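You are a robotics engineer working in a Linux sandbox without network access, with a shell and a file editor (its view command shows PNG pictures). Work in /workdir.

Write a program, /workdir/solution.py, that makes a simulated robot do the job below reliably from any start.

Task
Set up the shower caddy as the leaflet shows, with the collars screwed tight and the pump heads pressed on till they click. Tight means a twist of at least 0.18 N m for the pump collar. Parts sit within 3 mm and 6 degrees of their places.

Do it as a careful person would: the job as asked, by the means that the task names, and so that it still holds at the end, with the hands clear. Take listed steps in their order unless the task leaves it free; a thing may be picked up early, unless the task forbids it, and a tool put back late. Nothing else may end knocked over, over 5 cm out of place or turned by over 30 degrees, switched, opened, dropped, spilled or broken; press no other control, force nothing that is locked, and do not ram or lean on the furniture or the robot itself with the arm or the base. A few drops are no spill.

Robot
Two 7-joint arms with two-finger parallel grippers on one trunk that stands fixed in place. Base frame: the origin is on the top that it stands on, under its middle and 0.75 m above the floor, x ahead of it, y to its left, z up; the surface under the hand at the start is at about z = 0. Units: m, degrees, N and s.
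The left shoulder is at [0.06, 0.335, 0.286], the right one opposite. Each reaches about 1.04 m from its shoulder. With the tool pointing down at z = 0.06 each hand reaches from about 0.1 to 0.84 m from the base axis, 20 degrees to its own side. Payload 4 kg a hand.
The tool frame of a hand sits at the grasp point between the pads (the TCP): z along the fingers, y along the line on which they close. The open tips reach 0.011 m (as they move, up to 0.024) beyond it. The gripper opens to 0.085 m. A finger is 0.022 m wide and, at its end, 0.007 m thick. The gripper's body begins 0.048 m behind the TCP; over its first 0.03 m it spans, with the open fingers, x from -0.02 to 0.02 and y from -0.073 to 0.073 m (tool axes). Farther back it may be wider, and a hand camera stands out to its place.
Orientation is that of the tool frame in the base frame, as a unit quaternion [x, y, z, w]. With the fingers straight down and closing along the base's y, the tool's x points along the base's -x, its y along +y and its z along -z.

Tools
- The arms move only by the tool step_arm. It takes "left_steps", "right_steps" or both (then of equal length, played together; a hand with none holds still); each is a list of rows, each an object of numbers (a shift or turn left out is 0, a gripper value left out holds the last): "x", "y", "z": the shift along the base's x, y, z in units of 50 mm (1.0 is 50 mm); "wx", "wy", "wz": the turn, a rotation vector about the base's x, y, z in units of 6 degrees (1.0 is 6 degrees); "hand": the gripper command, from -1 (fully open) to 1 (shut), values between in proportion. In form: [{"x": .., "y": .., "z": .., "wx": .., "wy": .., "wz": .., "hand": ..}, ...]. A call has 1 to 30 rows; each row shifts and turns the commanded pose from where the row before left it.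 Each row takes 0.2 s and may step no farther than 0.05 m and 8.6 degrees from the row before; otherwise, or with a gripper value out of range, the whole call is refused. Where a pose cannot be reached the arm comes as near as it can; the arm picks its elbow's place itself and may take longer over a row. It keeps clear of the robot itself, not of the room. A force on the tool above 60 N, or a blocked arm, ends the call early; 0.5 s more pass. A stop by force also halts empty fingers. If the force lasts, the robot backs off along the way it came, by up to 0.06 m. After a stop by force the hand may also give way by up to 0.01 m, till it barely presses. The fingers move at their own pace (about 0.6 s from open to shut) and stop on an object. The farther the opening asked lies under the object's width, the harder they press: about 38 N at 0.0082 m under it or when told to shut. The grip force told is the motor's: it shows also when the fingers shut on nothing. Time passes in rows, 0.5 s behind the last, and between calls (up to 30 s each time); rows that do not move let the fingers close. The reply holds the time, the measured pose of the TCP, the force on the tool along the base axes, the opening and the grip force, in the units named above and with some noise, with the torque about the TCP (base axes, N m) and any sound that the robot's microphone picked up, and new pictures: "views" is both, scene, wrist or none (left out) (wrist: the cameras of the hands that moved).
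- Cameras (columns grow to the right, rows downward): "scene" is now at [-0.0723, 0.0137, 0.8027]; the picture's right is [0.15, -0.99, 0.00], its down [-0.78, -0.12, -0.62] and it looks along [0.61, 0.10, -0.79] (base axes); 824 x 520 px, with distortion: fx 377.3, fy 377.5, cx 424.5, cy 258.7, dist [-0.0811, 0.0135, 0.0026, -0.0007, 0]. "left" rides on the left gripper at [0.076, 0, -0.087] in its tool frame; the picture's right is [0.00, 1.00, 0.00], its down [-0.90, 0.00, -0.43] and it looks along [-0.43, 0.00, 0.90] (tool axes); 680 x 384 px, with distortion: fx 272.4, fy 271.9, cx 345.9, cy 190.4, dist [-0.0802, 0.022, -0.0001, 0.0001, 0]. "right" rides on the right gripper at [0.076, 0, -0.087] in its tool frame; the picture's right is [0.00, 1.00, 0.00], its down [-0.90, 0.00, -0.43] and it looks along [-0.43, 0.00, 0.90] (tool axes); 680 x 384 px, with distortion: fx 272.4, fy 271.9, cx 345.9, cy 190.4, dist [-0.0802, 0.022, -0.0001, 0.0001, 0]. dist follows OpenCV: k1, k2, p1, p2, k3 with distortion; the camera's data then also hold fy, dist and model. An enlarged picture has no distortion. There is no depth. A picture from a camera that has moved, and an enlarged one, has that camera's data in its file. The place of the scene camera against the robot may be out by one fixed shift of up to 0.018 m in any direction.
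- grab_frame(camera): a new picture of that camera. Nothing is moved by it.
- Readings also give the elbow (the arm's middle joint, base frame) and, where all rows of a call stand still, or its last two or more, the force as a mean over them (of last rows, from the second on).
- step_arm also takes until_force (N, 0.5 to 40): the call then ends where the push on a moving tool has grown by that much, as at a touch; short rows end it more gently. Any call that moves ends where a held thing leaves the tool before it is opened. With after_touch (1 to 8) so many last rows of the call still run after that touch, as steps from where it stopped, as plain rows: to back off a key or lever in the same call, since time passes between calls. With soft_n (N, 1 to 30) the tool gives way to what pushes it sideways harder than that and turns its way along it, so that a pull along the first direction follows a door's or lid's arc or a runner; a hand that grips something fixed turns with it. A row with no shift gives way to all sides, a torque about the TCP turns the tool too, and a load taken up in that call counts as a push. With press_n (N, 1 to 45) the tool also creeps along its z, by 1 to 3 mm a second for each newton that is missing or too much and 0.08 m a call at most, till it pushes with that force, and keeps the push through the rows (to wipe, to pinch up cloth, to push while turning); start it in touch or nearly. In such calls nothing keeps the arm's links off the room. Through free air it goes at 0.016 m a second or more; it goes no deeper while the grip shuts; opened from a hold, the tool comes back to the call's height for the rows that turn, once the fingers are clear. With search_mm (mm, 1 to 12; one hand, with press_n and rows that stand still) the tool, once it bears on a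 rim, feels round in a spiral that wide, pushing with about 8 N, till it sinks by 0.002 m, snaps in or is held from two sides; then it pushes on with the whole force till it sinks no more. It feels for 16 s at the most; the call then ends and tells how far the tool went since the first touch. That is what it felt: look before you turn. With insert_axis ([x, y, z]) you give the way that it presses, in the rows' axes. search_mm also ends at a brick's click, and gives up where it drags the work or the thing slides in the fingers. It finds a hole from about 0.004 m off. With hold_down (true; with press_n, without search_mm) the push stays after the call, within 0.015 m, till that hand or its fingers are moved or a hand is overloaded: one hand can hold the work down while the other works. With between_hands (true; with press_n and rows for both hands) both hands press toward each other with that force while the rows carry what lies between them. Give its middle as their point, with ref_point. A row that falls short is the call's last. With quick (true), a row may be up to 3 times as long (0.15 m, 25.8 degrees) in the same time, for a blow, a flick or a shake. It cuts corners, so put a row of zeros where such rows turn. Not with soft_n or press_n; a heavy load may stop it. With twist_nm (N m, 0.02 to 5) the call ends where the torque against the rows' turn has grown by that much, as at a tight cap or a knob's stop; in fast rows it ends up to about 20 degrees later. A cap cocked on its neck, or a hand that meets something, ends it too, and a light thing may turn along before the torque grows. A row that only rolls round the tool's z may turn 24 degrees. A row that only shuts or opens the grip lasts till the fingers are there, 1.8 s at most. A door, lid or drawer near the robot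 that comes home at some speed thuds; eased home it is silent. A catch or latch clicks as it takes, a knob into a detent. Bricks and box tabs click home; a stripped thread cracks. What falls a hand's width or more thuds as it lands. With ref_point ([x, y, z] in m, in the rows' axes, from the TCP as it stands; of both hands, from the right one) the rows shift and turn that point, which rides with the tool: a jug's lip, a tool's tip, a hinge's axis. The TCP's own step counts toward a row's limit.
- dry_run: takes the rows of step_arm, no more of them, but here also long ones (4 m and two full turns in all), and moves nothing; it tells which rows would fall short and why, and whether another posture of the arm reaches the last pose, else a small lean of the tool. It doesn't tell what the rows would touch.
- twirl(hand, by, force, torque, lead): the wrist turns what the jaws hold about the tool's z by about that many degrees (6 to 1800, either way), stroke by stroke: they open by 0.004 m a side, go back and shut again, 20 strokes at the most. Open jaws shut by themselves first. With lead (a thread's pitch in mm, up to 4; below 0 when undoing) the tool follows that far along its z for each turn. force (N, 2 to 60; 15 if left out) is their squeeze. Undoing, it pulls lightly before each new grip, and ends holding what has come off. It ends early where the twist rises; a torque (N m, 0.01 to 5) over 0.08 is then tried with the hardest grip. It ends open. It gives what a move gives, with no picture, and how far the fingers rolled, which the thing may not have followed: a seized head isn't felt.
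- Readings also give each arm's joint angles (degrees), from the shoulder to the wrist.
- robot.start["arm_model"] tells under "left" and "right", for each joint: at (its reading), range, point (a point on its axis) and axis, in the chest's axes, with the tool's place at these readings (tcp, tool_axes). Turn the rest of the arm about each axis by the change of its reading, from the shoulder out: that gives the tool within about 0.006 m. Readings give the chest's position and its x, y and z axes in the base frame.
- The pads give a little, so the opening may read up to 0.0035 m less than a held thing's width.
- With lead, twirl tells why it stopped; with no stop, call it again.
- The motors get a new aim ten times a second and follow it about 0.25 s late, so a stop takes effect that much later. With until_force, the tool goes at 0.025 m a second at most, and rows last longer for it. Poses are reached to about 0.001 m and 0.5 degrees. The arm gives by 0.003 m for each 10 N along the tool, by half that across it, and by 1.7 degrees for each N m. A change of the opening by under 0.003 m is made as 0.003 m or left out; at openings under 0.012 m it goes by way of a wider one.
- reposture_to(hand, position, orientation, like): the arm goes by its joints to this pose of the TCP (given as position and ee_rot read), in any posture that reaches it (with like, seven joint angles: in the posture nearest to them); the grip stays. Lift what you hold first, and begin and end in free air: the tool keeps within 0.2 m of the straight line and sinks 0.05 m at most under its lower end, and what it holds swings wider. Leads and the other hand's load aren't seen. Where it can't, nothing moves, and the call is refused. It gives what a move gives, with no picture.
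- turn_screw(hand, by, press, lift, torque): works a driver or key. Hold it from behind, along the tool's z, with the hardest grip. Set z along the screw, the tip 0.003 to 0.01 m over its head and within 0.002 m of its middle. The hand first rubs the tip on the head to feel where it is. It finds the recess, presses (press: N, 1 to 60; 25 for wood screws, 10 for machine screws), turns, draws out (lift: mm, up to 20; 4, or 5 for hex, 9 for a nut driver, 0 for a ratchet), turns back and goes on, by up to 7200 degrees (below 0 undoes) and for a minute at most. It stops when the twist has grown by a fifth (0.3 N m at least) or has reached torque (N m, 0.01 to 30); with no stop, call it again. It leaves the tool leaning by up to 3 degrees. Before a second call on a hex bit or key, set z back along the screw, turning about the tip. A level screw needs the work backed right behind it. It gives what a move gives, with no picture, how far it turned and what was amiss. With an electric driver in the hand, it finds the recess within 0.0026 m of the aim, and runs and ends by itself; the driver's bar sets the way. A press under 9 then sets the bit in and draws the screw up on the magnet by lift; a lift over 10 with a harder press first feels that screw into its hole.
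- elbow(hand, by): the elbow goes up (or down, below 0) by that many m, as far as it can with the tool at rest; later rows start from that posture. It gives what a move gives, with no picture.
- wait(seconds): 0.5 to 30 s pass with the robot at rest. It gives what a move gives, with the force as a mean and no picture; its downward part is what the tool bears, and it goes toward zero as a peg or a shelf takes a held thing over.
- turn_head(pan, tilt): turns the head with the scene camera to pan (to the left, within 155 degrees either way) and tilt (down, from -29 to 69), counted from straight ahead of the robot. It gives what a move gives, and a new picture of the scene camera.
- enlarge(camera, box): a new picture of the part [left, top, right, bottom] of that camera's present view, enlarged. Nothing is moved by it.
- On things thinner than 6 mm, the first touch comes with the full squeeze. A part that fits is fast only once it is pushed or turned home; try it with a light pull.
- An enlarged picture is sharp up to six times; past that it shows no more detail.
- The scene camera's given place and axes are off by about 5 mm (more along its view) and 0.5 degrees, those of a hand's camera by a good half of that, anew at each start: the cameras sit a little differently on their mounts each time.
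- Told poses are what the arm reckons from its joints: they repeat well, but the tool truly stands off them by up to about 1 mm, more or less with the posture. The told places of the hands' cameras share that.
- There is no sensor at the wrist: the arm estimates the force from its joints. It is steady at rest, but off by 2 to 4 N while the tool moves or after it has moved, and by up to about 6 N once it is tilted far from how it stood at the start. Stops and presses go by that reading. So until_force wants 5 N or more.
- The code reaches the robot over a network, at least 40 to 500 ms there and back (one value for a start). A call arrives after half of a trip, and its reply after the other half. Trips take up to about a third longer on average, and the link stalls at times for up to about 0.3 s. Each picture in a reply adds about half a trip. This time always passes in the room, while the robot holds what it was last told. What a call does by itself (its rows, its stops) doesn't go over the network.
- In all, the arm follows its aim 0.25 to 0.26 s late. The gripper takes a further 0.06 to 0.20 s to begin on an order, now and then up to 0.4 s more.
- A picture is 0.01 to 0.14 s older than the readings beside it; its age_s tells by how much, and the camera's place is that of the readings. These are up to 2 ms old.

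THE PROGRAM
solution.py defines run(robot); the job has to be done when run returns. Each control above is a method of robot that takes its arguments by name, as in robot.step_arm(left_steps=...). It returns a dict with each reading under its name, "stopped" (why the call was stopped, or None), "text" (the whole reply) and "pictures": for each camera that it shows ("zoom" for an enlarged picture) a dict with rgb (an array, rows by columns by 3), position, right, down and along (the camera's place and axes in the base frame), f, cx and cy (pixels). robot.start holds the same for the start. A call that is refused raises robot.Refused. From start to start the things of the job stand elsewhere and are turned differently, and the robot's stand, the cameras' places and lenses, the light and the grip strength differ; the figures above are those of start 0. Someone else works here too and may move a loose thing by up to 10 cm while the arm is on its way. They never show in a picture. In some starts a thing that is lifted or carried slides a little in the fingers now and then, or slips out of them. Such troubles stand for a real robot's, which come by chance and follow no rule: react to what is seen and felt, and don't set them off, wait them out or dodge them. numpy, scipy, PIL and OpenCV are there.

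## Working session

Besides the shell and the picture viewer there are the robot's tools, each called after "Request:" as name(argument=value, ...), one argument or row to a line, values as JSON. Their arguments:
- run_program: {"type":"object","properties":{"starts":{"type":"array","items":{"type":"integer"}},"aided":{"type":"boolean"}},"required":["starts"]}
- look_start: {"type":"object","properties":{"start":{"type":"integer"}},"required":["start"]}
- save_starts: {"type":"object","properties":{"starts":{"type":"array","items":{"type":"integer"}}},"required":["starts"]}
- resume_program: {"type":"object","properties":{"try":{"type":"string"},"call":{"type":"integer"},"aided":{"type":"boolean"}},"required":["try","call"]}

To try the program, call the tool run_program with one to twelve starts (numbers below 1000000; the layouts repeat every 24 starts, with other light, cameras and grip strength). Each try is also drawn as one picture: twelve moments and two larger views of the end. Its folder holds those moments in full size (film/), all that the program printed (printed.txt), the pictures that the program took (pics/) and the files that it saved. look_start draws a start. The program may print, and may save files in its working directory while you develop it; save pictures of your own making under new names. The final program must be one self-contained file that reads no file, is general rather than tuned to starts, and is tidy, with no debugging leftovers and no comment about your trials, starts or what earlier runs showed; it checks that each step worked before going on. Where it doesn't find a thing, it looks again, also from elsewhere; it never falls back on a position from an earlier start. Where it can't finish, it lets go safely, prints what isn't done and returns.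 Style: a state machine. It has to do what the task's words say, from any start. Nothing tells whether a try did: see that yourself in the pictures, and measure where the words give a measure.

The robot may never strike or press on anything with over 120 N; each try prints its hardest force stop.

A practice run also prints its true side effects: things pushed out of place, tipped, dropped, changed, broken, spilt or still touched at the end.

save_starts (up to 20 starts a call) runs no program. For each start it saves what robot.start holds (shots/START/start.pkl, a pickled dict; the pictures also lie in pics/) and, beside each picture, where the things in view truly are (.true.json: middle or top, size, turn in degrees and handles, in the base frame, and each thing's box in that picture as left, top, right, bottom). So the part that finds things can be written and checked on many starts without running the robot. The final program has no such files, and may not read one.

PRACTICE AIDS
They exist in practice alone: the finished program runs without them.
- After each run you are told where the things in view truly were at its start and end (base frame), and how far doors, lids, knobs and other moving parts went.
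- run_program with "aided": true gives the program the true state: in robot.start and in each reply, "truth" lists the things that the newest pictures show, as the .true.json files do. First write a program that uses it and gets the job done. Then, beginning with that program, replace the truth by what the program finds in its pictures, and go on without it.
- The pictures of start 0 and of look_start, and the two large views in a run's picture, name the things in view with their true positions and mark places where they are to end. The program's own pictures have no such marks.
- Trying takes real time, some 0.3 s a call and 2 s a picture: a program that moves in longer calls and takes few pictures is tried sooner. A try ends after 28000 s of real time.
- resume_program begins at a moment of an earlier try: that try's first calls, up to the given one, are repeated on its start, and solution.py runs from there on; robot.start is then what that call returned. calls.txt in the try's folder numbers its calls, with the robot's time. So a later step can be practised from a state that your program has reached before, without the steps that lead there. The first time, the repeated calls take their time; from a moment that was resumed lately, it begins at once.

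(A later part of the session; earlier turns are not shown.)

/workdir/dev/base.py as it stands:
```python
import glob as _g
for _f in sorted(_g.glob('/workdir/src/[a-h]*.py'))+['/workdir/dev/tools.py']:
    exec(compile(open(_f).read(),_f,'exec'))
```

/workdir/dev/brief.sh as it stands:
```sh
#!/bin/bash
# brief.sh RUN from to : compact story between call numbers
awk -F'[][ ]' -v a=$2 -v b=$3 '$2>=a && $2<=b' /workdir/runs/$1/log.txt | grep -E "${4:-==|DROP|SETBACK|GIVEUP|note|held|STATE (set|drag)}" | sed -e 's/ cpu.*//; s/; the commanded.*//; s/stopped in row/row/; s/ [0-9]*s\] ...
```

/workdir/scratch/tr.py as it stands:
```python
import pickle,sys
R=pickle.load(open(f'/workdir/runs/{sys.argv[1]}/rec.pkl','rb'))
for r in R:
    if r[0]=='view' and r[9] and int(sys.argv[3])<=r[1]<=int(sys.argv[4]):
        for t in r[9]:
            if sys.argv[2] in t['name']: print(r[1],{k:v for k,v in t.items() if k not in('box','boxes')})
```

```bash
cd /workdir && export OMP_NUM_THREADS=1 OPENBLAS_NUM_THREADS=1 && python3 scratch/tr.py 019_start11 plate 77 77 | cut -c1-250; python3 scratch/tr.py 019_start11 plate 103 103 | cut -c1-250; python3 dev/replay.py 019_start11 77 82 85 92 103 108 019_start20 76 81 84
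```

```text
77 {'name': 'name plate', 'centre': [0.588, -0.126, 0.021], 'size': [0.05, 0.004, 0.034], 'yaw': -43.0, 'tilt': 90, 'foot_top_z': [0.008, 0.034]}
77 {'name': 'name plate', 'centre': [0.48, -0.445, 0.021], 'size': [0.05, 0.004, 0.034], 'yaw': 90.0, 'tilt': 0, 'foot_top_z': [0.004, 0.038]}
77 {'name': 'name plate', 'centre': [0.48, -0.37, 0.021], 'size': [0.05, 0.004, 0.034], 'yaw': 90.0, 'tilt': 0, 'foot_top_z': [0.004, 0.038]}
103 {'name': 'name plate', 'centre': [0.588, -0.126, 0.021], 'size': [0.05, 0.004, 0.034], 'yaw': -43.0, 'tilt': 90, 'foot_top_z': [0.008, 0.034]}
103 {'name': 'name plate', 'centre': [0.512, 0.166, -0.748], 'size': [0.05, 0.004, 0.034], 'yaw': 175.0, 'tilt': 90, 'foot_top_z': [-0.75, -0.746]}
103 {'name': 'name plate', 'centre': [0.48, -0.37, 0.021], 'size': [0.05, 0.004, 0.034], 'yaw': 90.0, 'tilt': 0, 'foot_top_z': [0.004, 0.038]}
ok
```

View /workdir/scratch/o.png

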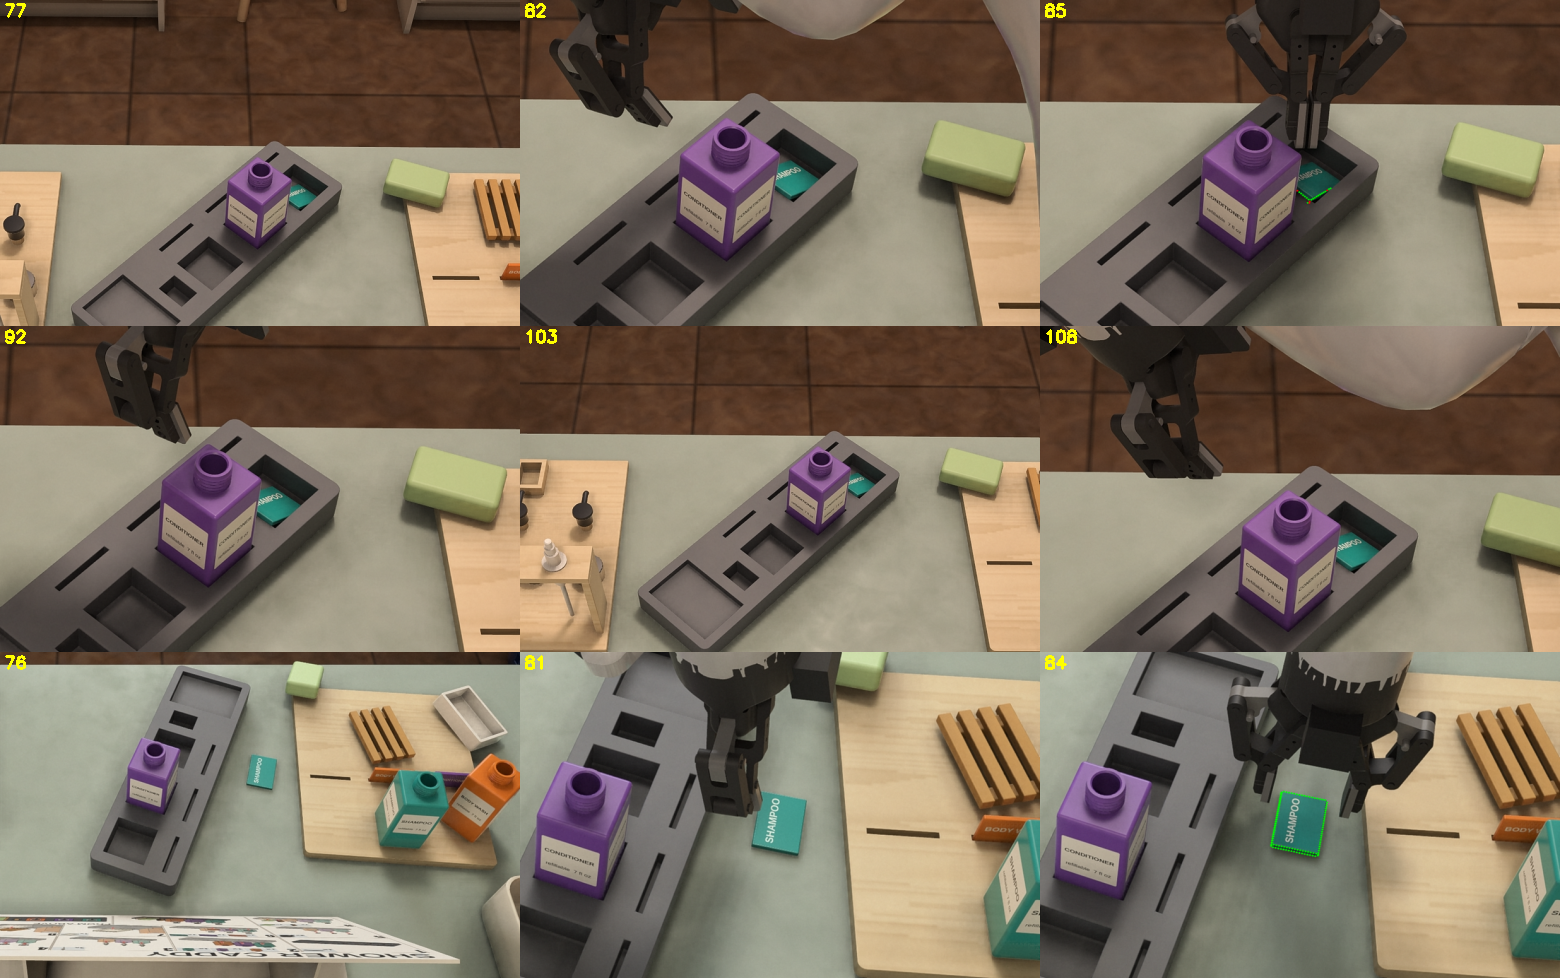

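```bash
cd /workdir && dev/brief.sh 019_start20 73 300 '==|DROP|SETBACK|GIVEUP|note|STATE (set|drag)|feel|grip|held' 150 | grep -v "on purpose" | head -75
```

```text
[73] grip 0 w=0.0
[73] DROP teal plate row 4/15 [420.2,-194.1,58.9] y118.3 t1.3
[74] grip 0 w=0.0
[76] note teal plate [488.6,-220.0,1.6] y165.7 t90.0 p0.78 c0.87 s2.33 TRUE[0.2,-0.4,0.4] t90 y166.0
[81] note teal plate [488.5,-220.5,1.6] y166.0 t90.0 p0.71 c0.89 s4.47 TRUE[0.4,-0.0,0.4] t90 y166.0
[81] == teal plate right cost 2.7 lean 90 w 34 THEN left cost 2.7 lean 7 w 50 from [488.5,-220.5,1.6] y166.0 t90.0
[85] feel met=False tool [497.8,-205.2,24.4] y-14.6 t179.5 part F[0.1,1.2,1.4]
[86] grip 0 w=0.0
[87] grip 0.05 w=0.0504
[88] SETBACK teal plate in grasp : the fingers missed it
[93] note teal plate [493.9,-202.5,1.6] y-15.4 t90.0 p0.76 c0.85 s4.14 TRUE[0.6,0.1,0.4] t90 y164.0
[93] == teal plate right cost 6.3 lean 90 w 50 THEN left cost 6.3 lean 17 w 50 from [493.9,-202.5,1.6] y-15.4 t90.0
[97] feel met=False tool [496.1,-195.5,20.7] y74.7 t179.8 part F[0.9,0.6,0.4]
[98] grip 0 w=0.0499
[102] held teal plate #[101,102] firm p0.74 loose p0.77 [0.7,0.2,0.2] [-0.0,2.2,0.1] firm (0.74:1.3/0.47:0.1) TRUE[-0.3,-0.1,1.0] t30 y123.0
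[106] feel met=False tool [489.0,194.0,228.4] y18.0 t136.1 part F[0.5,0.2,-1.4]
[107] grip 0 w=0.0499
[108] grip 0.062 w=0.062
[114] held teal plate #[113,114] firm p0.76 loose p0.79 [0.0,0.3,-0.6] [-1.5,-0.7,-1.1] firm (0.80:1.4/0.28:0.2) TRUE[-0.2,-1.5,-0.2] t1 y-21.0
[115] feel met=False tool [351.2,-80.3,84.1] y-111.7 t162.8 part [353.5,-74.7,34.6] y158.3 t0.4 F[0.4,0.2,0.4]
[116] feel met=False tool [351.0,-79.6,69.1] y-111.8 t162.9 part [352.8,-74.0,19.6] y158.4 t0.2 F[0.3,1.1,1.2]
[117] grip 0.066 w=0.066
[120] == purple plate right cost 1.8 lean 13 w 50 from [465.2,-438.7,4.0] y85.5 t0.0
[125] feel met=False tool [466.9,-439.2,42.9] y-5.1 t167.1 part F[0.9,0.4,2.7]
[126] grip 0 w=0.0499
[129] grip 0 w=0.0
[129] DROP purple plate row 11/25 [439.9,-234.2,148.5] y19.6 t4.9
[130] grip 0 w=0.0
[132] note purple plate [444.1,-282.4,13.6] y35.4 t90.0 p0.79 c0.87 s2.46 TRUE[-0.2,-0.4,0.4] t90 y36.0
[137] note purple plate [444.2,-283.8,13.6] y-144.5 t90.0 p0.62 c0.75 s3.85 TRUE[-0.4,1.0,0.4] t90 y36.0
[137] == purple plate right cost 2.8 lean 90 w 34 THEN left cost 2.8 lean 7 w 50 from [444.2,-283.8,13.6] y-144.5 t90.0
[141] feel met=False tool [438.1,-266.0,35.7] y35.6 t179.8 part F[0.3,-0.4,2.0]
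[142] grip 0 w=0.0341
[146] held purple plate #[145,146] firm p0.75 loose p0.76 [-0.0,0.5,-0.5] [-0.1,0.3,0.0] firm (0.73:1.1/0.73:1.1) TRUE[1.3,-0.1,-0.6] t51 y-13.0
[150] feel met=False tool [472.3,134.6,244.1] y89.8 t123.6 part F[1.6,1.1,-0.5]
[151] grip 0 w=0.0499
[152] grip 0.046 w=0.046
[156] grip 0 w=0.0
[156] DROP purple plate row 1/32 [453.3,69.0,209.4] y152.5 t42.4
[157] grip 0 w=0.0
[159] note purple plate [453.3,61.8,1.6] y12.5 t90.0 p0.78 c0.87 s2.38 TRUE[0.0,-1.2,0.4] t90 y-168.0
[164] note purple plate [453.4,61.9,1.6] y-167.9 t90.0 p0.74 c0.88 s4.22 TRUE[0.0,-1.3,0.4] t90 y-168.0
[164] == purple plate right cost 2.8 lean 90 w 34 THEN left cost 2.8 lean 7 w 50 from [453.4,61.9,1.6] y-167.9 t90.0
[170] feel met=False tool [462.7,45.3,24.2] y12.3 t179.7 part F[-0.3,2.0,1.8]
[171] grip 0 w=0.0
[172] grip 0.05 w=0.0508
[173] SETBACK purple plate in grasp : the fingers missed it
[178] note purple plate [452.5,68.8,1.6] y14.0 t90.0 p0.72 c0.88 s4.08 TRUE[0.4,-0.3,0.4] t90 y-166.0
[178] == purple plate right cost 2.9 lean 90 w 34 THEN left cost 2.9 lean 7 w 50 from [452.5,68.8,1.6] y14.0 t90.0
[182] feel met=False tool [450.7,50.4,23.9] y14.1 t179.8 part F[1.1,0.9,1.0]
[183] grip 0 w=0.0
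[184] grip 0.05 w=0.0504
[185] SETBACK purple plate in grasp : the fingers missed it
[190] note purple plate [450.4,86.7,1.6] y11.1 t90.0 p0.74 c0.86 s4.06 TRUE[0.4,0.0,0.4] t90 y-169.0
[190] == purple plate right cost 3.0 lean 90 w 34 THEN left cost 3.0 lean 7 w 50 from [450.4,86.7,1.6] y11.1 t90.0
[194] feel met=False tool [459.4,70.4,24.8] y10.7 t179.7 part F[0.2,1.3,3.5]
[195] grip 0 w=0.0
[196] grip 0.05 w=0.0499
[197] SETBACK purple plate in grasp : the fingers missed it
[202] note purple plate [448.7,102.1,1.6] y11.4 t90.0 p0.71 c0.87 s3.78 TRUE[-0.1,-0.5,0.4] t90 y-169.0
[202] == purple plate right cost 3.1 lean 90 w 34 THEN left cost 3.1 lean 13 w 50 from [448.7,102.1,1.6] y11.4 t90.0
[206] feel met=False tool [452.5,84.2,25.1] y11.1 t167.0 part F[0.0,0.8,2.0]
[207] grip 0 w=0.0341
[211] held purple plate #[210,211] firm p0.73 loose p0.74 [0.6,-0.2,-0.3] [0.1,-0.7,-0.8] firm (0.73:1.1/0.69:1.1) TRUE[-0.2,-0.6,0.4] t8 y-16.0
[215] feel met=False tool [423.6,153.5,235.9] y72.0 t160.2 part F[2.1,0.2,-0.1]
[216] grip 0 w=0.0499
[217] grip 0.046 w=0.0455
[223] held purple plate #[222,223] firm p0.70 loose p0.76 [1.2,0.2,1.0] [-1.0,4.8,-0.5] firm (0.72:1.3/0.40:0.2) TRUE[0.1,-0.6,-0.2] t0 y159.0
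[224] feel met=False tool [423.2,-101.1,80.7] y-111.7 t167.1 part [422.7,-102.2,34.3] y-21.6 t0.1 F[0.1,-1.1,-0.1]
[225] feel met=False tool [423.3,-100.5,66.3] y-111.6 t167.2 part [422.7,-101.7,19.9] y-21.5 t0.2 F[-0.3,-0.6,0.3]
[226] grip 0.066 w=0.066
[229] == orange plate right cost 1.2 lean 7 w 50 from [471.1,-363.9,4.0] y85.5 t0.0
[236] feel met=False tool [471.5,-364.5,42.2] y-4.6 t173.0 part F[-0.2,-0.1,0.7]
[237] grip 0 w=0.0499
[241] grip 0 w=0.0
```

```bash
cd /workdir && sed -n '/^def tip_reach/,$p' src/b_models.py | head -130
```

```text
def tip_reach(opening):
    """How far the fingertips stand beyond the TCP."""
    return (23.6 - 57.15 + np.sqrt(57.15 ** 2 - (opening / MM / 2 - 6.2) ** 2)) * MM


@functools.lru_cache(maxsize=None)
def hand_shape(opening):
    """Gripper, camera and wrist in the tool frame; the first two solids are the pads."""
    half, tip = opening / MM / 2, tip_reach(opening) / MM
    shape = Shape()

    def block(x, y, z):
        low, high = np.sort([x, y, z]).T
        shape.box(high - low, (low + high) / 2, drawn=False)

    def link(start, end, width):
        way = np.r_[0, np.subtract(end, start)]
        shape.box((width, 14, norm(way) + 12), np.r_[0, start] + way / 2,
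                  axes=np.c_[X, np.cross(unit(way), X), unit(way)], drawn=False)

    for s in (-1, 1):
        block((-11, 11), (s * half, s * (half + 6.7)), (tip - PAD_LENGTH, tip))
    for s in (-1, 1):
        block((-8, 8), (s * (half + 6.7), s * (half + 13)), (tip - 46, tip - 6.5))
        block((-14, 14), (s * (half + 1), s * (half + 26)), (tip - 55, tip - 42))
    for s in (-1, 1):
        link((s * (half + 25.5), tip - 51), (s * (54 + 0.22 * half), -68 - 0.013 * half ** 2), 28)
        link((s * (half + 7), tip - 46), (s * 12.7, -86), 39)
    block((-20, 20), (-25, 25), (-78, -48))
    block((-30, 30), (-45, 45), (-100, -76))
    block((-52, -36), (-20, 20), (-118, -85))
    shape.cylinder(77, -150, -86, drawn=False)
    block((62, 97), (-22, 22), (-116, -84))
    block((36, 66), (-10, 10), (-126, -100))
    block((30, 82), (-46, 46), (-185, -132))
    return shape.cylinder(86, -260, -150, drawn=False)


def surface_points(solids, steps):
    """Points all over the solids' surfaces, with the index of the solid that each lies on."""
    points, owners = [], []
    for i, (pose, half, is_round, step) in enumerate(zip(solids.poses, solids.halves, solids.rounds, steps)):
        ticks = [np.linspace(-1, 1, int(np.ceil(2 * h / step)) + 1) for h in half]
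        grid = np.stack(np.meshgrid(*ticks), -1).reshape(-1, 3)
        grid = grid[np.abs(grid).max(1) > 0.999]
        if is_round:
            grid[:, :2] = unit(grid[:, :2]) * np.abs(grid[:, :2]).max(1, keepdims=True)
        points.append(apply(pose, grid * half))
        owners.append(np.full(len(grid), i))
    return np.vstack(points), np.concatenate(owners)


@functools.lru_cache(maxsize=None)
def hand_points(opening, coarse=False):
    """Points on the hand in the tool frame, and the room that each needs."""
    solids = hand_shape(opening).solids
    steps, needs = np.repeat([[3.7, 1], [5, 2.5], [7, 4.5], [9, 7.5], [15, 14]], [2, 4, 4, 6, 2], 0).T * MM
    points, owners = surface_points(solids, np.maximum(2 * steps, 0.014) if coarse else steps)
    corner = np.maximum(np.abs(points[:, [0, 2]] - (0, tip_reach(opening) - 0.019)) - (0.006, 0.014), 0)
    keep = (owners > 1) | (norm(corner) < 5.3 * MM) | coarse
    keep &= solids.grown(-MM).distances(points).min(0) > 0
    return points[keep], needs[owners[keep]]


def hand_probes(opening):
    """A few points of the hand, for a first rough check."""
    half, tip = opening / 2 + 0.004, tip_reach(opening)
    corners = [(0.011, half, tip), (0.011, half, tip - 0.02), (0.014, half + 0.022, tip - 0.05), (0.02, 0.02, -0.048),
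               (0.014, 0.06, -0.075), (0.03, 0.045, -0.08)]
    mirrored = np.array(corners)[:, None] * np.array(list(itertools.product((-1, 1), (-1, 1), [1])))
    return np.vstack([mirrored.reshape(-1, 3), (0.097, 0, -0.084), (0.062, 0, -0.084), (-0.052, 0, -0.085)])


class Kinematics:
    """The joints of one arm, from the robot's own model of it."""

    def __init__(self, name, start, tool):
        model = start["arm_model"][name]
        self.side, self.tool = 1 if name == "left" else -1, tool
        self.points, self.axes = np.array(model["point"]) + start["chest position"], unit(np.array(model["axis"]))
        self.readings, self.ranges = np.array(model["at"]), np.array(model["range"]).T
        self.shoulder, elbow, wrist = self.points[[1, 3, 5]]
        self.upper, self.fore, self.hand = norm(elbow - self.shoulder), norm(wrist - elbow), norm(tool[:3, 3] - wrist)

    def wrist(self, tools):
        return tools[..., :3, 3] - self.hand * tools[..., :3, 2]

    def solve(self, tools):
        """Joint angles with the elbow at its highest, and the least margin to a limit (below 0: out of reach)."""
        way = self.wrist(tools) - self.shoulder
        span, level = norm(way), norm(way[..., :2])
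        a, b = self.upper, self.fore
        swing = heading(way) + self.side * np.degrees(0.0065 / np.maximum(level, 0.05))
        bend = np.degrees(np.arccos(np.clip((span ** 2 - a * a - b * b) / (2 * a * b), -1, 1)))
        lift = np.degrees(np.arctan2(level, way[..., 2])
                          - np.arccos(np.clip((a * a + span ** 2 - b * b) / (2 * a * span), -1, 1)))
        rest = np.swapaxes(turn(Z, swing) @ turn(Y, lift + bend), -1, -2) @ tools[..., :3, :3] @ turn(Z, 180)
        twist, fold = heading(rest[..., :, 2]), angle_between(rest[..., :, 2], Z)
        roll = twist + heading(rest[..., 2, :] * (-1, 1, 1))
        through = np.abs(twist) > 90  # the wrist is bent the other way
        twist = wrapped(twist + 180 * through) * np.minimum(fold / 45, 1)
        roll = wrapped(roll - twist)
        joints = [-self.side * swing, lift, 0 * lift, bend, self.side * twist, fold * (1 - 2 * through), self.side * roll]
        return np.stack(joints, -1), np.min([bend - 10, 142 - bend, 114 - fold, 168 - np.abs(roll)], 0)

    def elbows(self, tools):
        joints, _ = self.solve(tools)
        return self.shoulder + self.upper * (turn(Z, -self.side * joints[..., 0]) @ turn(Y, joints[..., 1]))[..., 2]

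    def link_points(self, tools, elbows):
        """Points along the middle of the upper arm, the forearm and the wrist."""
        wrists = self.wrist(tools)
        return np.concatenate([np.linspace(self.shoulder, elbows, 8)[3:], np.linspace(elbows, wrists, 7),
                               [wrists + 0.04 * tools[:, :3, 2]]]).swapaxes(0, 1)

    def track(self, joints, tools):
        """Follow close poses with the least joint motion, as the arm does: the last joints and all elbows, or None."""
        elbows = []
        for tool in [*tools, tools[-1], tools[-1]]:
            turns = turn(self.axes, joints - self.readings)
            hinges = frame(self.points - np.einsum("nij,nj->ni", turns, self.points), turns)
            chain = np.array(list(itertools.accumulate(hinges, np.matmul)))
            points, axes = apply(chain, self.points[:, None])[:, 0], spin(chain, self.axes[:, None])[:, 0]
            pose = chain[-1] @ self.tool
            error, free = difference(tool, pose), np.ones(7, bool)
            jacobian = np.c_[np.cross(axes, pose[:3, 3] - points), axes].T
            for _ in range(2):
                part = jacobian * free
                step = np.degrees(part.T @ np.linalg.solve(part @ part.T + 1e-5 * np.eye(6), error))
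                free &= (joints + step > self.ranges[0] + 2) & (joints + step < self.ranges[1] - 2)
```

```bash
cd /workdir && dev/brief.sh 019_start11 317 380 '==|DROP|SETBACK|GIVEUP|note|STATE (set|drag)|feel|grip|held|sight' 150 | grep -v "on purpose" | head -30; echo; dev/brief.sh 019_start16 243 330 '==|DROP|SETBACK|GIVEUP|note|STATE (set|drag)|feel|grip|held|sight|step_arm' 170 | grep -v "on purpose" | head -50
```

```text
[317] grip 0 w=0.0
[317] DROP brush row 5/17 [470.1,205.0,118.6] y-57.5 t0.7
[318] grip 0 w=0.0
[320] note brush [577.3,310.0,23.7] y-112.2 t85.5 p0.66 c0.00 s0.65 TRUE[6.6,4.4,-6.2] t90 y-7.0
[325] note brush [498.1,317.5,20.7] y122.9 t90.0 p0.66 c0.34 s2.07 TRUE[-2.1,-0.3,0.3] t90 y-7.0
[325] == brush left cost 4.7 lean 90 w 32 THEN right cost 4.7 lean 0 w 32 from [498.1,317.5,20.7] y122.9 t90.0
[328] sight brush #[327,328] d[-0.3,0.0,0.4] r[0.1,-0.3,-0.0] p0.73 (0.73:1.3/0.71:1.6) c0.20 TRUE[-1.8,-0.2,-0.3] t90 y-7.0
[329] feel met=False tool [572.1,313.5,46.1] y-2.8 t179.4 part F[0.6,-1.1,3.8]
[330] grip 0 w=0.026
[331] grip 0.041 w=0.0409
[332] SETBACK brush in grasp : the fingers missed it
[337] note brush [498.2,316.8,20.7] y77.1 t90.0 p0.61 c0.28 s1.73 TRUE[-1.2,-0.3,0.3] t90 y-6.0
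[337] == brush left cost 4.3 lean 90 w 32 THEN right cost 4.3 lean 7 w 32 from [498.2,316.8,20.7] y77.1 t90.0
[340] sight brush #[339,340] d[-0.2,0.3,0.5] r[0.2,-0.2,-0.0] p0.71 (0.70:1.4/0.70:1.6) c0.19 TRUE[-1.0,-0.6,-0.4] t90 y-6.0
[341] feel met=False tool [571.4,312.8,46.1] y-3.2 t179.6 part F[-0.2,-0.1,5.8]
[342] grip 0 w=0.026
[343] grip 0.041 w=0.0409
[344] SETBACK brush in grasp : the fingers missed it
[349] note brush [498.7,315.2,20.7] y32.8 t90.0 p0.67 c0.35 s2.08 TRUE[-0.6,0.4,0.3] t90 y-6.0
[349] STATE drag
[352] sight brush #[351,352] d[0.6,0.3,0.3] r[0.0,-0.4,-0.2] p0.73 (0.77:1.2/0.67:1.6) c0.38 TRUE[-1.2,0.2,-0.3] t90 y-6.0
[353] feel met=True tool [550.7,311.6,58.2] y-0.1 t160.0 part F[2.6,1.2,1.1]
[360] note brush [586.4,309.9,20.7] y-85.0 t90.0 p0.66 c0.34 s2.09 TRUE[-0.5,0.4,0.3] t90 y-6.0
[360] STATE drag
[363] sight brush #[362,363] d[-0.7,-0.3,0.1] r[-0.1,0.3,0.4] p0.20 (0.19:1.2/0.20:1.5) c-0.80
[363] SETBACK brush in drag : it is not where it was
[365] note brush [394.2,185.2,131.9] y7.0 t86.8 p0.64 c-0.62 s0.81
[370] note brush [394.2,185.0,131.9] y9.0 t85.8 p0.34 c-0.77 s-0.36
[373] note brush [457.5,305.8,20.7] y63.8 t90.0 p0.70 c0.27 s1.16 TRUE[-1.4,-0.7,0.3] t90 y-2.0
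[378] note brush [457.4,305.7,20.7] y-102.1 t90.0 p0.74 c0.44 s2.18 TRUE[-1.4,-0.6,0.3] t90 y-2.0

[243] grip 0 w=0.0
[243] DROP dish row 7/12 [578.7,-159.8,58.7] y99.8 t0.0
[244] grip 0 w=0.0
[246] note dish [573.8,-219.9,21.3] y-86.0 t34.5 p0.78 c0.72 s1.95 TRUE[3.2,-1.9,-4.4] t34 y94.0
[251] note dish [577.0,-221.8,17.3] y93.7 t34.3 p0.76 c0.82 s4.07 TRUE[0.1,-0.1,-0.4] t34 y94.0
[251] == dish right cost 3.6 lean 0 w 4 from [577.0,-221.8,17.3] y93.7 t34.3
[254] sight dish #[253,254] d[-1.1,-0.1,0.2] r[-0.9,0.5,-0.1] p0.77 (0.84:0.8/0.72:1.8) c0.68 TRUE[1.1,-0.1,-0.7] t34 y94.0
[255] feel met=False tool [537.8,-244.4,49.2] y-86.5 t146.4 part F[0.4,-0.3,-0.7]
[256] grip 0 w=0.004
[261] held dish #[260,261] firm p0.84 loose p0.85 [-0.3,0.7,0.9] [-0.3,-1.0,0.1] firm (0.83:1.3/0.82:1.8) TRUE[-0.6,0.5,0.2] t0 y-80.0
[261] sight caddy #[260] d[0.5,-0.8,0.1] r[0.0,0.0,-0.2] p0.76 (0.76:0.3) c0.00 TRUE[-0.7,-0.3,-1.3] t0 y-80.0
[262] feel met=False tool [618.9,-155.7,70.2] y99.7 t179.5 part [579.3,-161.4,34.2] y-80.4 t0.1 F[-2.0,0.2,-0.4]
[263] feel met=False tool [618.6,-154.6,58.1] y99.7 t179.5 part [579.0,-160.3,22.1] y-80.4 t0.1 F[-2.3,0.2,4.1]
[264] grip 0.02 w=0.0201
[267] sight dish #[266,267] d[0.7,0.5,-0.2] r[-0.4,-0.2,0.2] p0.86 (0.84:1.3/0.85:1.4) c0.59 TRUE[-0.5,0.4,0.2] t0 y-80.0
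[267] == grid right cost 0.9 lean 0 w 58 from [570.8,-365.4,11.6] y-90.0 t0.0
[270] sight grid #[269,270] d[-1.4,-0.7,-0.4] r[-0.4,0.4,-0.2] p0.69 (0.67:1.5/0.71:1.3) c0.60 TRUE[0.5,1.0,1.2] t0 y90.0
[271] feel met=False tool [570.1,-366.1,38.5] y-0.3 t179.6 part F[-2.4,0.8,1.0]
[272] grip 0 w=0.0581
[275] grip 0 w=0.0
[275] DROP grid row 8/10 [578.0,-160.8,52.9] y-80.4 t0.3
[276] grip 0 w=0.0
[278] note grid [573.9,-158.3,43.7] y-80.3 t0.0 p0.77 c0.48 s1.46 TRUE[5.1,-1.7,-6.2] t0 y100.0
[283] note grid [579.3,-159.9,37.4] y99.8 t0.1 p0.79 c0.64 s3.10 TRUE[-0.3,-0.1,0.1] t0 y100.0
[286] sight grid #[285,286] d[0.1,0.9,-0.7] r[0.4,0.1,0.1] p0.83 (0.80:1.0/0.85:1.1) c0.58 TRUE[0.0,0.2,1.2] t0 y100.0
[286] == soap right cost 0.1 lean 0 w 44 from [570.3,-290.3,10.4] y-90.6 t0.0
[289] sight soap #[288,289] d[-1.3,-0.9,-0.0] r[0.0,-0.2,0.7] p0.56 (0.62:1.2/0.43:0.9) c0.85 TRUE[1.0,1.2,1.6] t0 y90.0
[290] feel met=False tool [569.1,-290.6,35.8] y0.3 t179.9 part F[-0.9,-0.4,0.9]
[291] grip 0 w=0.0439
[294] grip 0 w=0.0
[294] DROP soap row 7/10 [581.7,-160.3,72.4] y-80.5 t0.3
[295] grip 0 w=0.0
[296] step_arm right {} row 4 (right hand): the held thing left the tool
[296] SETBACK soap in find : the right arm was stopped: row 4 (right hand): the held thing left the tool
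[299] note soap [588.6,-172.5,51.1] y86.2 t2.1 p0.76 c0.77 s2.22 TRUE[-9.0,12.5,-17.1] t0 y100.0
[304] note soap [587.9,-172.6,50.5] y-93.5 t0.0 p0.67 c0.79 s4.06 TRUE[-7.9,12.6,-16.5] t0 y100.0
[304] == soap right cost 0.9 lean 7 w 44 from [587.9,-172.6,50.5] y-93.5 t0.0
[307] sight soap #[306,307] d[-0.8,-0.3,0.1] r[0.1,-0.2,-0.1] p0.67 (0.74:1.2/0.53:1.1) c0.88 TRUE[-7.0,12.9,-16.7] t0 y100.0
[308] feel met=False tool [585.2,-172.2,75.0] y-3.4 t173.2 part F[-1.7,0.4,0.8]
[309] grip 0 w=0.0439
[313] held soap #[312,313] firm p0.64 loose p0.69 [2.7,0.2,-3.9] [-0.7,6.1,-0.6] firm (0.70:1.0/0.42:0.5) TRUE[-0.1,1.2,1.8] t0 y99.0
[313] sight caddy #[312] d[-0.4,-0.8,0.0] r[0.1,-0.0,0.1] p0.81 (0.81:0.9) c0.73 TRUE[-0.3,0.5,-1.3] t0 y-80.0
[314] feel met=False tool [577.6,-161.4,83.6] y9.9 t173.2 part [579.2,-161.7,58.2] y-80.2 t0.1 F[-2.2,0.5,-0.3]
[315] feel met=False tool [577.0,-161.4,76.2] y9.9 t173.2 part [578.6,-161.7,50.8] y-80.2 t0.1 F[-1.7,2.3,1.2]
[316] grip 0.06 w=0.0601
[319] sight soap #[318,319] d[-0.0,-0.5,-0.9] r[-1.1,-0.9,0.0] p0.69 (0.74:1.2/0.56:0.9) c0.84 TRUE[1.4,2.0,-17.1] t0 y100.0
[319] == brush left cost 0.6 lean 0 w 32 from [602.5,341.5,9.4] y130.7 t0.0
[323] sight brush #[322,323] d[-0.9,0.1,0.3] r[-0.2,-0.3,1.6] p0.62 (0.69:1.3/0.51:1.2) c0.59 TRUE[0.6,-0.7,0.3] t0 y132.0
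[324] feel met=False tool [600.3,342.0,97.4] y-47.6 t179.6 part F[-1.9,1.2,-1.1]
[325] grip 0 w=0.032
```

```bash
cd /workdir && sed -n '1,/^def tip_reach/p' src/b_models.py
```

```text
# ------------------------------------------------------- models of the things

ORDER = ("teal", "purple", "orange")  # as the leaflet shows them, from the end away from the dish
BOTTLE_X = (-128.2, -53.1, 22.0)  # caddy frame in mm: x toward the dish's end, the slots at -y
ROW_Y, SLOT_Y, BRUSH_X, DISH_X = 14.9, -36.2, 73.0, 128.1
CADDY_TOP = 30.0
HEAD_TOP = 20.3 * MM
ALONG_X = turn(Y, 90)


def caddy_shape():
    shape = Shape("grey").box((336, 108, CADDY_TOP - 2.5), (0, 0, CADDY_TOP / 2 + 1.25), upright=7.5)
    for x in BOTTLE_X:
        shape.outline((51.4, 51.4), (x, ROW_Y, CADDY_TOP)).outline((51.3, 4.6), (x, SLOT_Y, CADDY_TOP))
    return shape.outline((23.4, 33.5), (BRUSH_X, ROW_Y, CADDY_TOP)).outline((59.4, 86.5), (DISH_X, 0, CADDY_TOP))


def bottle_shape(colour):
    shape = Shape(colour).box((50, 50, 95), (0, 0, 47.5), 2.8, 2.8)
    for yaw in (0, 90, 180, 270):
        face = turn(Z, yaw) @ turn(X, 90)
        shape.outline((40.3, 40.3), 25 * face[:, 2] + 56 * Z, face)
    return shape.cylinder(25.2, 95, 111.4).bore(19.5, 111.4, 1)


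def tube_shape():
    shape = Shape("white", 2).cylinder(24.3, 0, 2, rims=(1,))
    shape.cylinder(14, 2, 18).cylinder(9, 18, 26.8, rims=()).cylinder(7, 26.8, 35.4, rims=(1,))
    return shape.cylinder(16.3, -31, 0, rims=()).cylinder(10, -37, -31, drawn=False).cylinder(5, -99.5, -40, rims=())


def collar_shape():
    shape = Shape("chrome white grey black", 2).cylinder(33.6, 0, 18.5).bore(14.7, 18.5, 1).bore(28.3, 0, -1)
    shape.skin = shape.skin[np.abs(shape.skin[:, 5]) > 0.5]
    return shape


def head_shape():
    shape = Shape("black chrome", 2).cylinder(19, 0, 14, rims=(-1,)).cylinder(23, 15.8, 19.4)
    shape.edges = shape.edges[(shape.edges[:, 13] == 0) | (shape.edges[:, 11] >= 0)]
    shape.cylinder(6.1, 12, 27, (0, 0, 15.8), ALONG_X, rims=())
    return shape.cylinder(5.4, 0, 6, (26.5, 0, 15.8), turn(Y, 125), rims=(1,))


def plate_shape(colour):
    return Shape(colour, 2).box((50, 3.7, 34), (0, 0, 17), 0.6, 0.6).lettering(40, 1.9, (22, 24))


def dish_shape():
    shape = Shape("white chrome").box((58, 85, 22), (0, 0, 11), 3.9, 0.6).outline((50, 77.3), (0, 0, 22))
    shape.add_skin(np.array(list(itertools.product(spaced(-22, 22, 8), spaced(-36, 36, 8), [20]))), Z, 64)
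    walls = Shape().box((58, 85, 4), (0, 0, 2))
    for side in (-1, 1):
        walls.box((4, 85, 22), (27 * side, 0, 11)).box((58, 4, 22), (0, 40.5 * side, 11))
    shape.hollow = walls.solids
    return shape


def grid_shape():
    shape = Shape("timber")
    for x in (-24, -8, 8, 24):
        shape.box((9.7, 85, 8), (x, 0, 11), 0.7, 0.7)
    for y in (-31.7, 31.7):
        shape.box((49, 11.5, 7), (0, y, 3.5), 0.7, 0.7)
    return shape


def soap_shape():
    return Shape("green").box((44, 70, 22), (0, 0, 11), 3.7, 3.7)


def brush_shape():
    shape = Shape("timber", 2).box((11, 32, 88), (0, 0, 44), 1.5, 1.5)
    shape.skin = shape.skin[(shape.skin[:, 3] == 0) | (np.abs(shape.skin[:, 2] - 44 * MM) > 39 * MM)]
    return shape.box((21.5, 25.5, 75.5), (0, 0, 44), drawn=False)


def rack_shape():
    """The board with the rack for the tubes, the pegs for the heads and a holder; origin under the middle tube."""
    shape = Shape("wood", 5).box((270, 230, 10), (95, 0, 5)).box((40, 220, 8), (0, 0, 112))
    for y in (-106, 106):
        shape.box((40, 8, 98), (0, y, 59))
    for y in (-75, 0, 75):
        shape.cylinder(16, 10, 22, (125, y, 0), drawn=False)
    for side in (-1, 1):
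        shape.box((45, 5, 14), (195.3, 15 * side, 17)).box((5, 25, 14), (195.3 + 20 * side, 0, 17), drawn=False)
    return shape


def tray_shape(stocked=False):
    """The board with the slots for the name plates, with or without them; origin under the middle slot."""
    shape = Shape("wood", 5).box((270, 230, 12), (19.5, 0, 6), upright=6)
    skin, shape.step = shape.skin, 2.5
    for y in (-75, 0, 75) if stocked else ():
        shape.box((3.7, 50, 26), (0, y, 25))
    shape.skin = skin
    return shape


def leaflet_shape():
    """Origin under the middle of the sheet's lower edge, x out of its printed side."""
    slope = turn(Y, -30)
    shape = Shape("white chrome grey", 10, trust=0.3).box((2, 420, 296), slope @ (-1, 0, 148) + 4 * Z, axes=slope)
    shape.box((188, 420, 2.5), (-99, 0, 1.25))
    return shape.box((90, 280, 150), (-140, 0, 77), drawn=False)


def tub_shape():
    return Shape("white chrome orange", 8, trust=0.6).box((312, 222, 75), (0, 0, 37.5), upright=22).outline((296, 206), (0, 0, 75))


# --------------------------------------------------------- model of the robot

OPEN = 0.085
PAD_LENGTH, PAD_WIDTH = 38.0, 22.0


def tip_reach(opening):
```

```bash
cd /workdir && dev/brief.sh 019_start16 359 520 '==|DROP|SETBACK|GIVEUP|note|STATE (set|drag|insp)|feel|held|step_arm' 150 | grep -v "on purpose" | head -36; python3 scratch/tr.py 019_start16 'soap dish' 360 520 | cut -c1-75 | awk 'NR%4==1' | head -12
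```

```text
[359] DROP brush row 1/11 [586.0,-136.3,132.6] y93.1 t31.9
[363] note brush [567.5,-14.8,15.0] y38.7 t87.6 p0.77 c0.33 s0.87
[368] note brush [606.6,-85.6,34.5] y42.0 t89.5 p0.53 c0.33 s1.51 TRUE[-9.3,4.8,11.1] t90 y42.0
[368] STATE drag
[373] step_arm left {'until_force': 6} row 9 (left hand): FORCE F [-2.6,1.1,0.4] w 0.002
[373] feel met=True tool [578.0,-52.1,85.1] y-40.2 t179.8 part F[-2.6,1.1,0.4]
[380] note brush [541.6,-22.0,40.8] y-132.4 t90.0 p0.79 c0.25 s2.13 TRUE[-0.0,0.1,0.2] t90 y26.0
[380] == brush right cost 4.2 lean 60 w 32 from [541.6,-22.0,40.8] y-132.4 t90.0
[385] feel met=False tool [611.7,-66.5,57.4] y-32.2 t150.3 part F[-0.8,-1.6,-0.7]
[390] held brush #[389,390] firm p0.62 loose p0.63 [0.5,-0.0,0.8] [0.2,0.3,0.2] firm (0.54:0.9/0.67:1.0) TRUE[0.4,-0.5,-0.5] t0 y100.0
[391] feel met=False tool [587.2,-120.7,116.7] y100.1 t119.8 part [584.6,-104.6,33.7] y-80.1 t0.0 F[-3.1,-0.3,-0.1]
[392] step_arm right {'until_force': 6} row 10 (right hand): FORCE F [-2.0,0.3,1.9] w 0.032
[392] feel met=True tool [587.2,-120.5,91.1] y100.3 t119.7 part [584.7,-104.3,8.1] y-80.0 t0.0 F[-2.0,0.3,1.9]
[396] STATE inspect
[415] note soap [571.1,-148.2,19.7] y-75.8 t32.4 p0.63 c-0.53 s0.42 TRUE[8.7,-6.0,16.0] t0 y99.0
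[415] SETBACK soap in check : it does not sit in its place
[415] STATE drag
[420] step_arm left {'until_force': 6} row 11 (left hand): FORCE F [-2.4,0.9,-1.7] w 0.0033
[420] feel met=True tool [557.9,-150.1,78.2] y-19.9 t145.0 part F[-2.4,0.9,-1.7]
[428] note soap [557.4,-248.7,8.8] y-67.9 t23.7 p0.65 c0.81 s3.39 TRUE[-1.3,0.3,0.1] t160 y-68.0
[428] == soap right cost 1.8 lean 17 w 70 from [557.4,-248.7,8.8] y-67.9 t23.7
[432] feel met=False tool [556.4,-242.5,27.0] y-71.0 t172.1 part F[-1.3,-0.6,0.1]
[437] held soap #[436,437] firm p0.64 loose p0.71 [-1.1,0.6,0.9] [0.0,-0.6,-0.2] SLID (0.72:0.8/0.60:0.5) TRUE[-2.9,5.5,-25.4] t9 y98.0
[438] feel met=False tool [578.0,-159.3,78.3] y99.7 t163.6 part [579.1,-162.0,58.8] y100.0 t0.2 F[-0.9,0.1,0.0]
[439] step_arm right {'until_force': 6} row 4 (right hand): FORCE F [-0.1,-0.4,2.0] w 0.07
[439] feel met=True tool [578.7,-157.8,77.7] y99.4 t163.7 part [579.7,-160.4,58.2] y99.6 t0.1 F[-0.1,-0.4,2.0]
[448] note soap [577.6,-162.1,55.7] y-81.5 t11.8 p0.67 c0.77 s3.18 TRUE[-0.0,6.3,-17.5] t9 y98.0
[448] SETBACK soap in check : it does not sit in its place
[448] == soap right cost 1.4 lean 7 w 70 from [577.6,-162.1,55.7] y-81.5 t11.8
[452] feel met=False tool [575.9,-164.5,73.7] y-81.7 t165.3 part F[-2.2,-0.8,1.6]
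[457] held soap #[456,457] firm p0.76 loose p0.78 [0.1,0.9,-0.2] [0.0,1.2,0.2] firm (0.73:0.9/0.72:0.5) TRUE[-0.7,2.2,-26.3] t9 y98.0
[458] feel met=False tool [578.7,-158.8,78.2] y99.9 t172.8 part [579.4,-159.1,58.7] y99.8 t0.2 F[-3.7,0.3,0.8]
[459] step_arm right {'until_force': 6} row 4 (right hand): FORCE F [-0.8,-0.5,0.1] w 0.07
[459] feel met=True tool [578.1,-158.4,76.9] y99.9 t173.0 part [578.6,-158.7,57.4] y99.8 t0.3 F[-0.8,-0.5,0.1]
[468] note soap [577.7,-159.6,55.4] y-81.7 t9.2 p0.64 c0.80 s4.02 TRUE[-0.1,4.3,-17.2] t9 y99.0
[468] SETBACK soap in check : it does not sit in its place
```

```bash
cd /workdir && export OMP_NUM_THREADS=1 OPENBLAS_NUM_THREADS=1 && dev/brief.sh 019_start16 396 416 'sight|look|note' 150; python3 scratch/tr.py 019_start16 'soap' 396 416 | cut -c1-150 | head -4;  python3 dev/replay.py 019_start16 363 409 410 412 414 415
```

```text
[396] sight brush #[395,396] d[-1.7,1.1,-1.3] r[1.0,1.9,0.1] p0.64 (0.60:1.0/0.64:1.1) c0.63 TRUE[0.7,-0.8,1.4] t0 y100.0
[399] look [0.56,-0.04,0.06] #399 eye [0.43,0.01,0.39] 5s
[401] look [0.56,-0.04,0.06] #401 eye [0.66,-0.12,0.39] 4s
[405] look [0.56,-0.04,0.06] #405 eye [0.68,0.18,0.31] 7s
[407] look [0.58,-0.16,0.06] #407 eye [0.62,-0.15,0.31] 3s
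[408] sight soap #[407,408] d[2.5,-0.9,2.4] r[4.7,0.0,-0.7] p0.39 (0.58:1.2/0.17:1.2) c-0.59 TRUE[-2.8,3.2,-20.3] t0 y99.0
[410] look [0.58,-0.16,0.06] #410 eye [0.47,-0.25,0.28] 3s
[414] look [0.58,-0.16,0.06] #414 eye [0.49,-0.0,0.25] 10s
[415] note soap [571.1,-148.2,19.7] y-75.8 t32.4 p0.63 c-0.53 s0.42 TRUE[8.7,-6.0,16.0] t0 y99.0
396 {'name': 'soap grid', 'centre': [0.579, -0.16, 0.045], 'size': [0.058, 0.085, 0.015], 'yaw': 99.0, 'tilt': 0, 'foot_top_z': [0.037, 0.052]}
396 {'name': 'olive soap', 'centre': [0.556, -0.244, 0.019], 'size': [0.044, 0.07, 0.022], 'yaw': -68.0, 'tilt': 160, 'foot_top_z': [-0.002, 0.041]}
399 {'name': 'soap grid', 'centre': [0.579, -0.16, 0.045], 'size': [0.058, 0.085, 0.015], 'yaw': 99.0, 'tilt': 0, 'foot_top_z': [0.037, 0.052]}
399 {'name': 'olive soap', 'centre': [0.556, -0.244, 0.019], 'size': [0.044, 0.07, 0.022], 'yaw': -68.0, 'tilt': 160, 'foot_top_z': [-0.002, 0.041]}Traceback (most recent call last):
  File "/workdir/dev/replay.py", line 30, in <module>
    else: ims.append(overlay(run,int(a))); lab.append(a)
                     ~~~~~~~^^^^^^^^^^^^
  File "/workdir/dev/replay.py", line 21, in overlay
    v=run.view(n); im=v.rgb[...,::-1].copy()
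  File "/workdir/dev/replay.py", line 11, in view
    r=s.V[n]; f=s.files[sorted(s.V).index(n)]
      ~~~^^^
KeyError: 409
```

```bash
cd /workdir && dev/brief.sh 019_start5 100 330 '==|DROP|SETBACK|GIVEUP|note|STATE (set|drag|insp)|met=True|held' 165 | grep -v "on purpose" | head -42
```

```text
[103] held tube #[102,103] firm p0.74 loose p0.75 [-0.6,-0.3,-0.8] [0.1,-0.3,0.0] firm (0.66:1.3/0.79:1.2) TRUE[-0.7,0.3,-0.1] t0 y95.0
[109] == collar right cost 0.9 lean 7 w 34 from [254.2,229.7,9.9] y177.4 t0.0
[117] DROP collar row 12/15 [488.9,78.5,162.0] y170.8 t0.1
[118] == collar right cost 0.9 lean 7 w 34 from [147.5,101.7,0.0] y105.1 t0.0
[126] DROP collar row 3/15 [164.9,99.2,174.8] y102.0 t0.3
[127] == collar right cost 1.3 lean 17 w 34 from [342.8,97.5,9.9] y-106.3 t0.0
[135] DROP collar row 16/18 [488.5,78.5,162.3] y-174.0 t0.2
[138] note collar [499.9,80.4,121.4] y56.5 t0.0 p0.72 c0.72 s1.45 TRUE[-10.9,-1.4,11.3] t0 y66.0
[143] note collar [487.9,79.5,134.3] y33.5 t2.1 p0.71 c0.41 s1.61 TRUE[0.7,-0.5,-1.5] t0 y66.0
[143] == collar left cost 0.3 lean 0 w 34 from [487.9,79.5,134.3] y33.5 t2.1
[152] held collar #[151,152] firm p0.64 loose p0.66 [-0.6,0.5,0.1] [0.9,-1.3,0.3] firm (0.60:1.1/0.65:0.9) TRUE[0.1,0.6,0.2] t1 y68.0
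[154] feel met=True tool [488.5,78.0,158.4] y-24.2 t179.8 part [488.1,78.1,133.2] y35.8 t0.3 F[1.0,-0.4,1.4]
[157] SETBACK collar in lower : it does not go in
[158] == collar left cost 0.2 lean 0 w 34 from [493.7,83.6,161.0] y35.6 t0.1
[161] held collar #[160,161] firm p0.65 loose p0.65 [-0.4,0.2,-0.1] [-0.1,-0.9,0.0] firm (0.63:1.1/0.63:0.9) TRUE[-0.1,1.1,-0.5] t1 y68.0
[163] feel met=True tool [489.6,78.0,158.2] y-24.4 t179.7 part [489.1,77.8,133.1] y35.6 t0.2 F[0.2,0.2,1.8]
[166] SETBACK collar in lower : it does not go in
[167] == collar left cost 0.3 lean 0 w 34 from [486.0,77.5,161.8] y35.0 t0.1
[170] held collar #[169,170] firm p0.63 loose p0.66 [-0.7,-0.3,-0.1] [0.2,-1.8,0.4] firm (0.62:1.1/0.60:0.9) TRUE[0.1,0.1,-0.6] t2 y68.0
[172] feel met=True tool [488.1,78.2,158.3] y-24.6 t179.7 part [487.7,78.3,133.3] y35.4 t0.3 F[0.6,1.7,2.0]
[175] SETBACK collar in lower : it does not go in
[176] == collar left cost 0.2 lean 0 w 34 from [484.5,77.0,162.0] y35.2 t0.5
[179] held collar #[178,179] firm p0.66 loose p0.66 [-0.1,-0.1,0.1] [-0.1,-1.1,-0.0] firm (0.65:1.1/0.63:0.9) TRUE[0.2,-0.1,-0.1] t1 y68.0
[181] feel met=True tool [488.5,77.9,158.1] y-24.5 t179.7 part [488.2,78.1,133.1] y35.5 t0.1 F[0.0,1.1,0.2]
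[184] SETBACK collar in lower : it does not go in
[185] == collar left cost 0.2 lean 0 w 34 from [486.2,77.9,161.3] y35.5 t0.3
[188] held collar #[187,188] firm p0.66 loose p0.67 [-0.5,0.4,-0.3] [-0.3,-0.9,-1.2] firm (0.64:1.1/0.64:0.9) TRUE[0.1,0.4,-0.2] t0 y68.0
[190] feel met=True tool [488.4,77.7,158.0] y-24.6 t179.5 part [487.9,77.6,133.2] y35.4 t0.3 F[0.4,0.5,2.8]
[193] SETBACK collar in lower : it does not go in
[194] == collar left cost 0.2 lean 0 w 34 from [483.9,78.8,162.1] y35.2 t0.3
[197] held collar #[196,197] firm p0.65 loose p0.66 [-0.5,0.3,0.2] [0.2,-1.0,0.4] firm (0.61:1.1/0.64:0.9) TRUE[-0.2,0.1,-0.5] t1 y69.0
[199] feel met=True tool [488.9,77.2,157.9] y-24.8 t179.4 part [488.4,77.2,132.9] y35.2 t0.4 F[0.8,0.5,1.8]
[202] SETBACK collar in lower : it does not go in
[203] == collar left cost 0.3 lean 0 w 34 from [486.2,79.4,162.4] y35.0 t0.1
[206] held collar #[205,206] firm p0.67 loose p0.67 [-0.2,-0.1,-0.5] [0.0,-1.8,-0.0] firm (0.64:1.1/0.65:0.9) TRUE[-0.1,0.8,-0.3] t1 y69.0
[208] feel met=True tool [488.1,77.0,157.9] y-24.5 t179.3 part [487.7,77.0,133.2] y35.5 t0.3 F[-0.2,2.1,1.1]
[211] SETBACK collar in lower : it does not go in
[212] == collar left cost 0.2 lean 0 w 34 from [485.2,76.1,162.0] y35.5 t0.2
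[215] held collar #[214,215] firm p0.66 loose p0.66 [-0.8,-0.1,-0.4] [-0.0,-2.7,0.4] firm (0.63:1.1/0.65:0.9) TRUE[-0.6,0.9,-0.5] t2 y69.0
[217] feel met=True tool [488.1,78.5,157.9] y-24.6 t179.5 part [487.7,79.0,133.5] y35.4 t0.1 F[0.9,0.5,2.0]
[220] SETBACK collar in lower : it does not go in
[221] == collar left cost 0.3 lean 0 w 34 from [484.6,78.2,161.9] y36.3 t0.2
```

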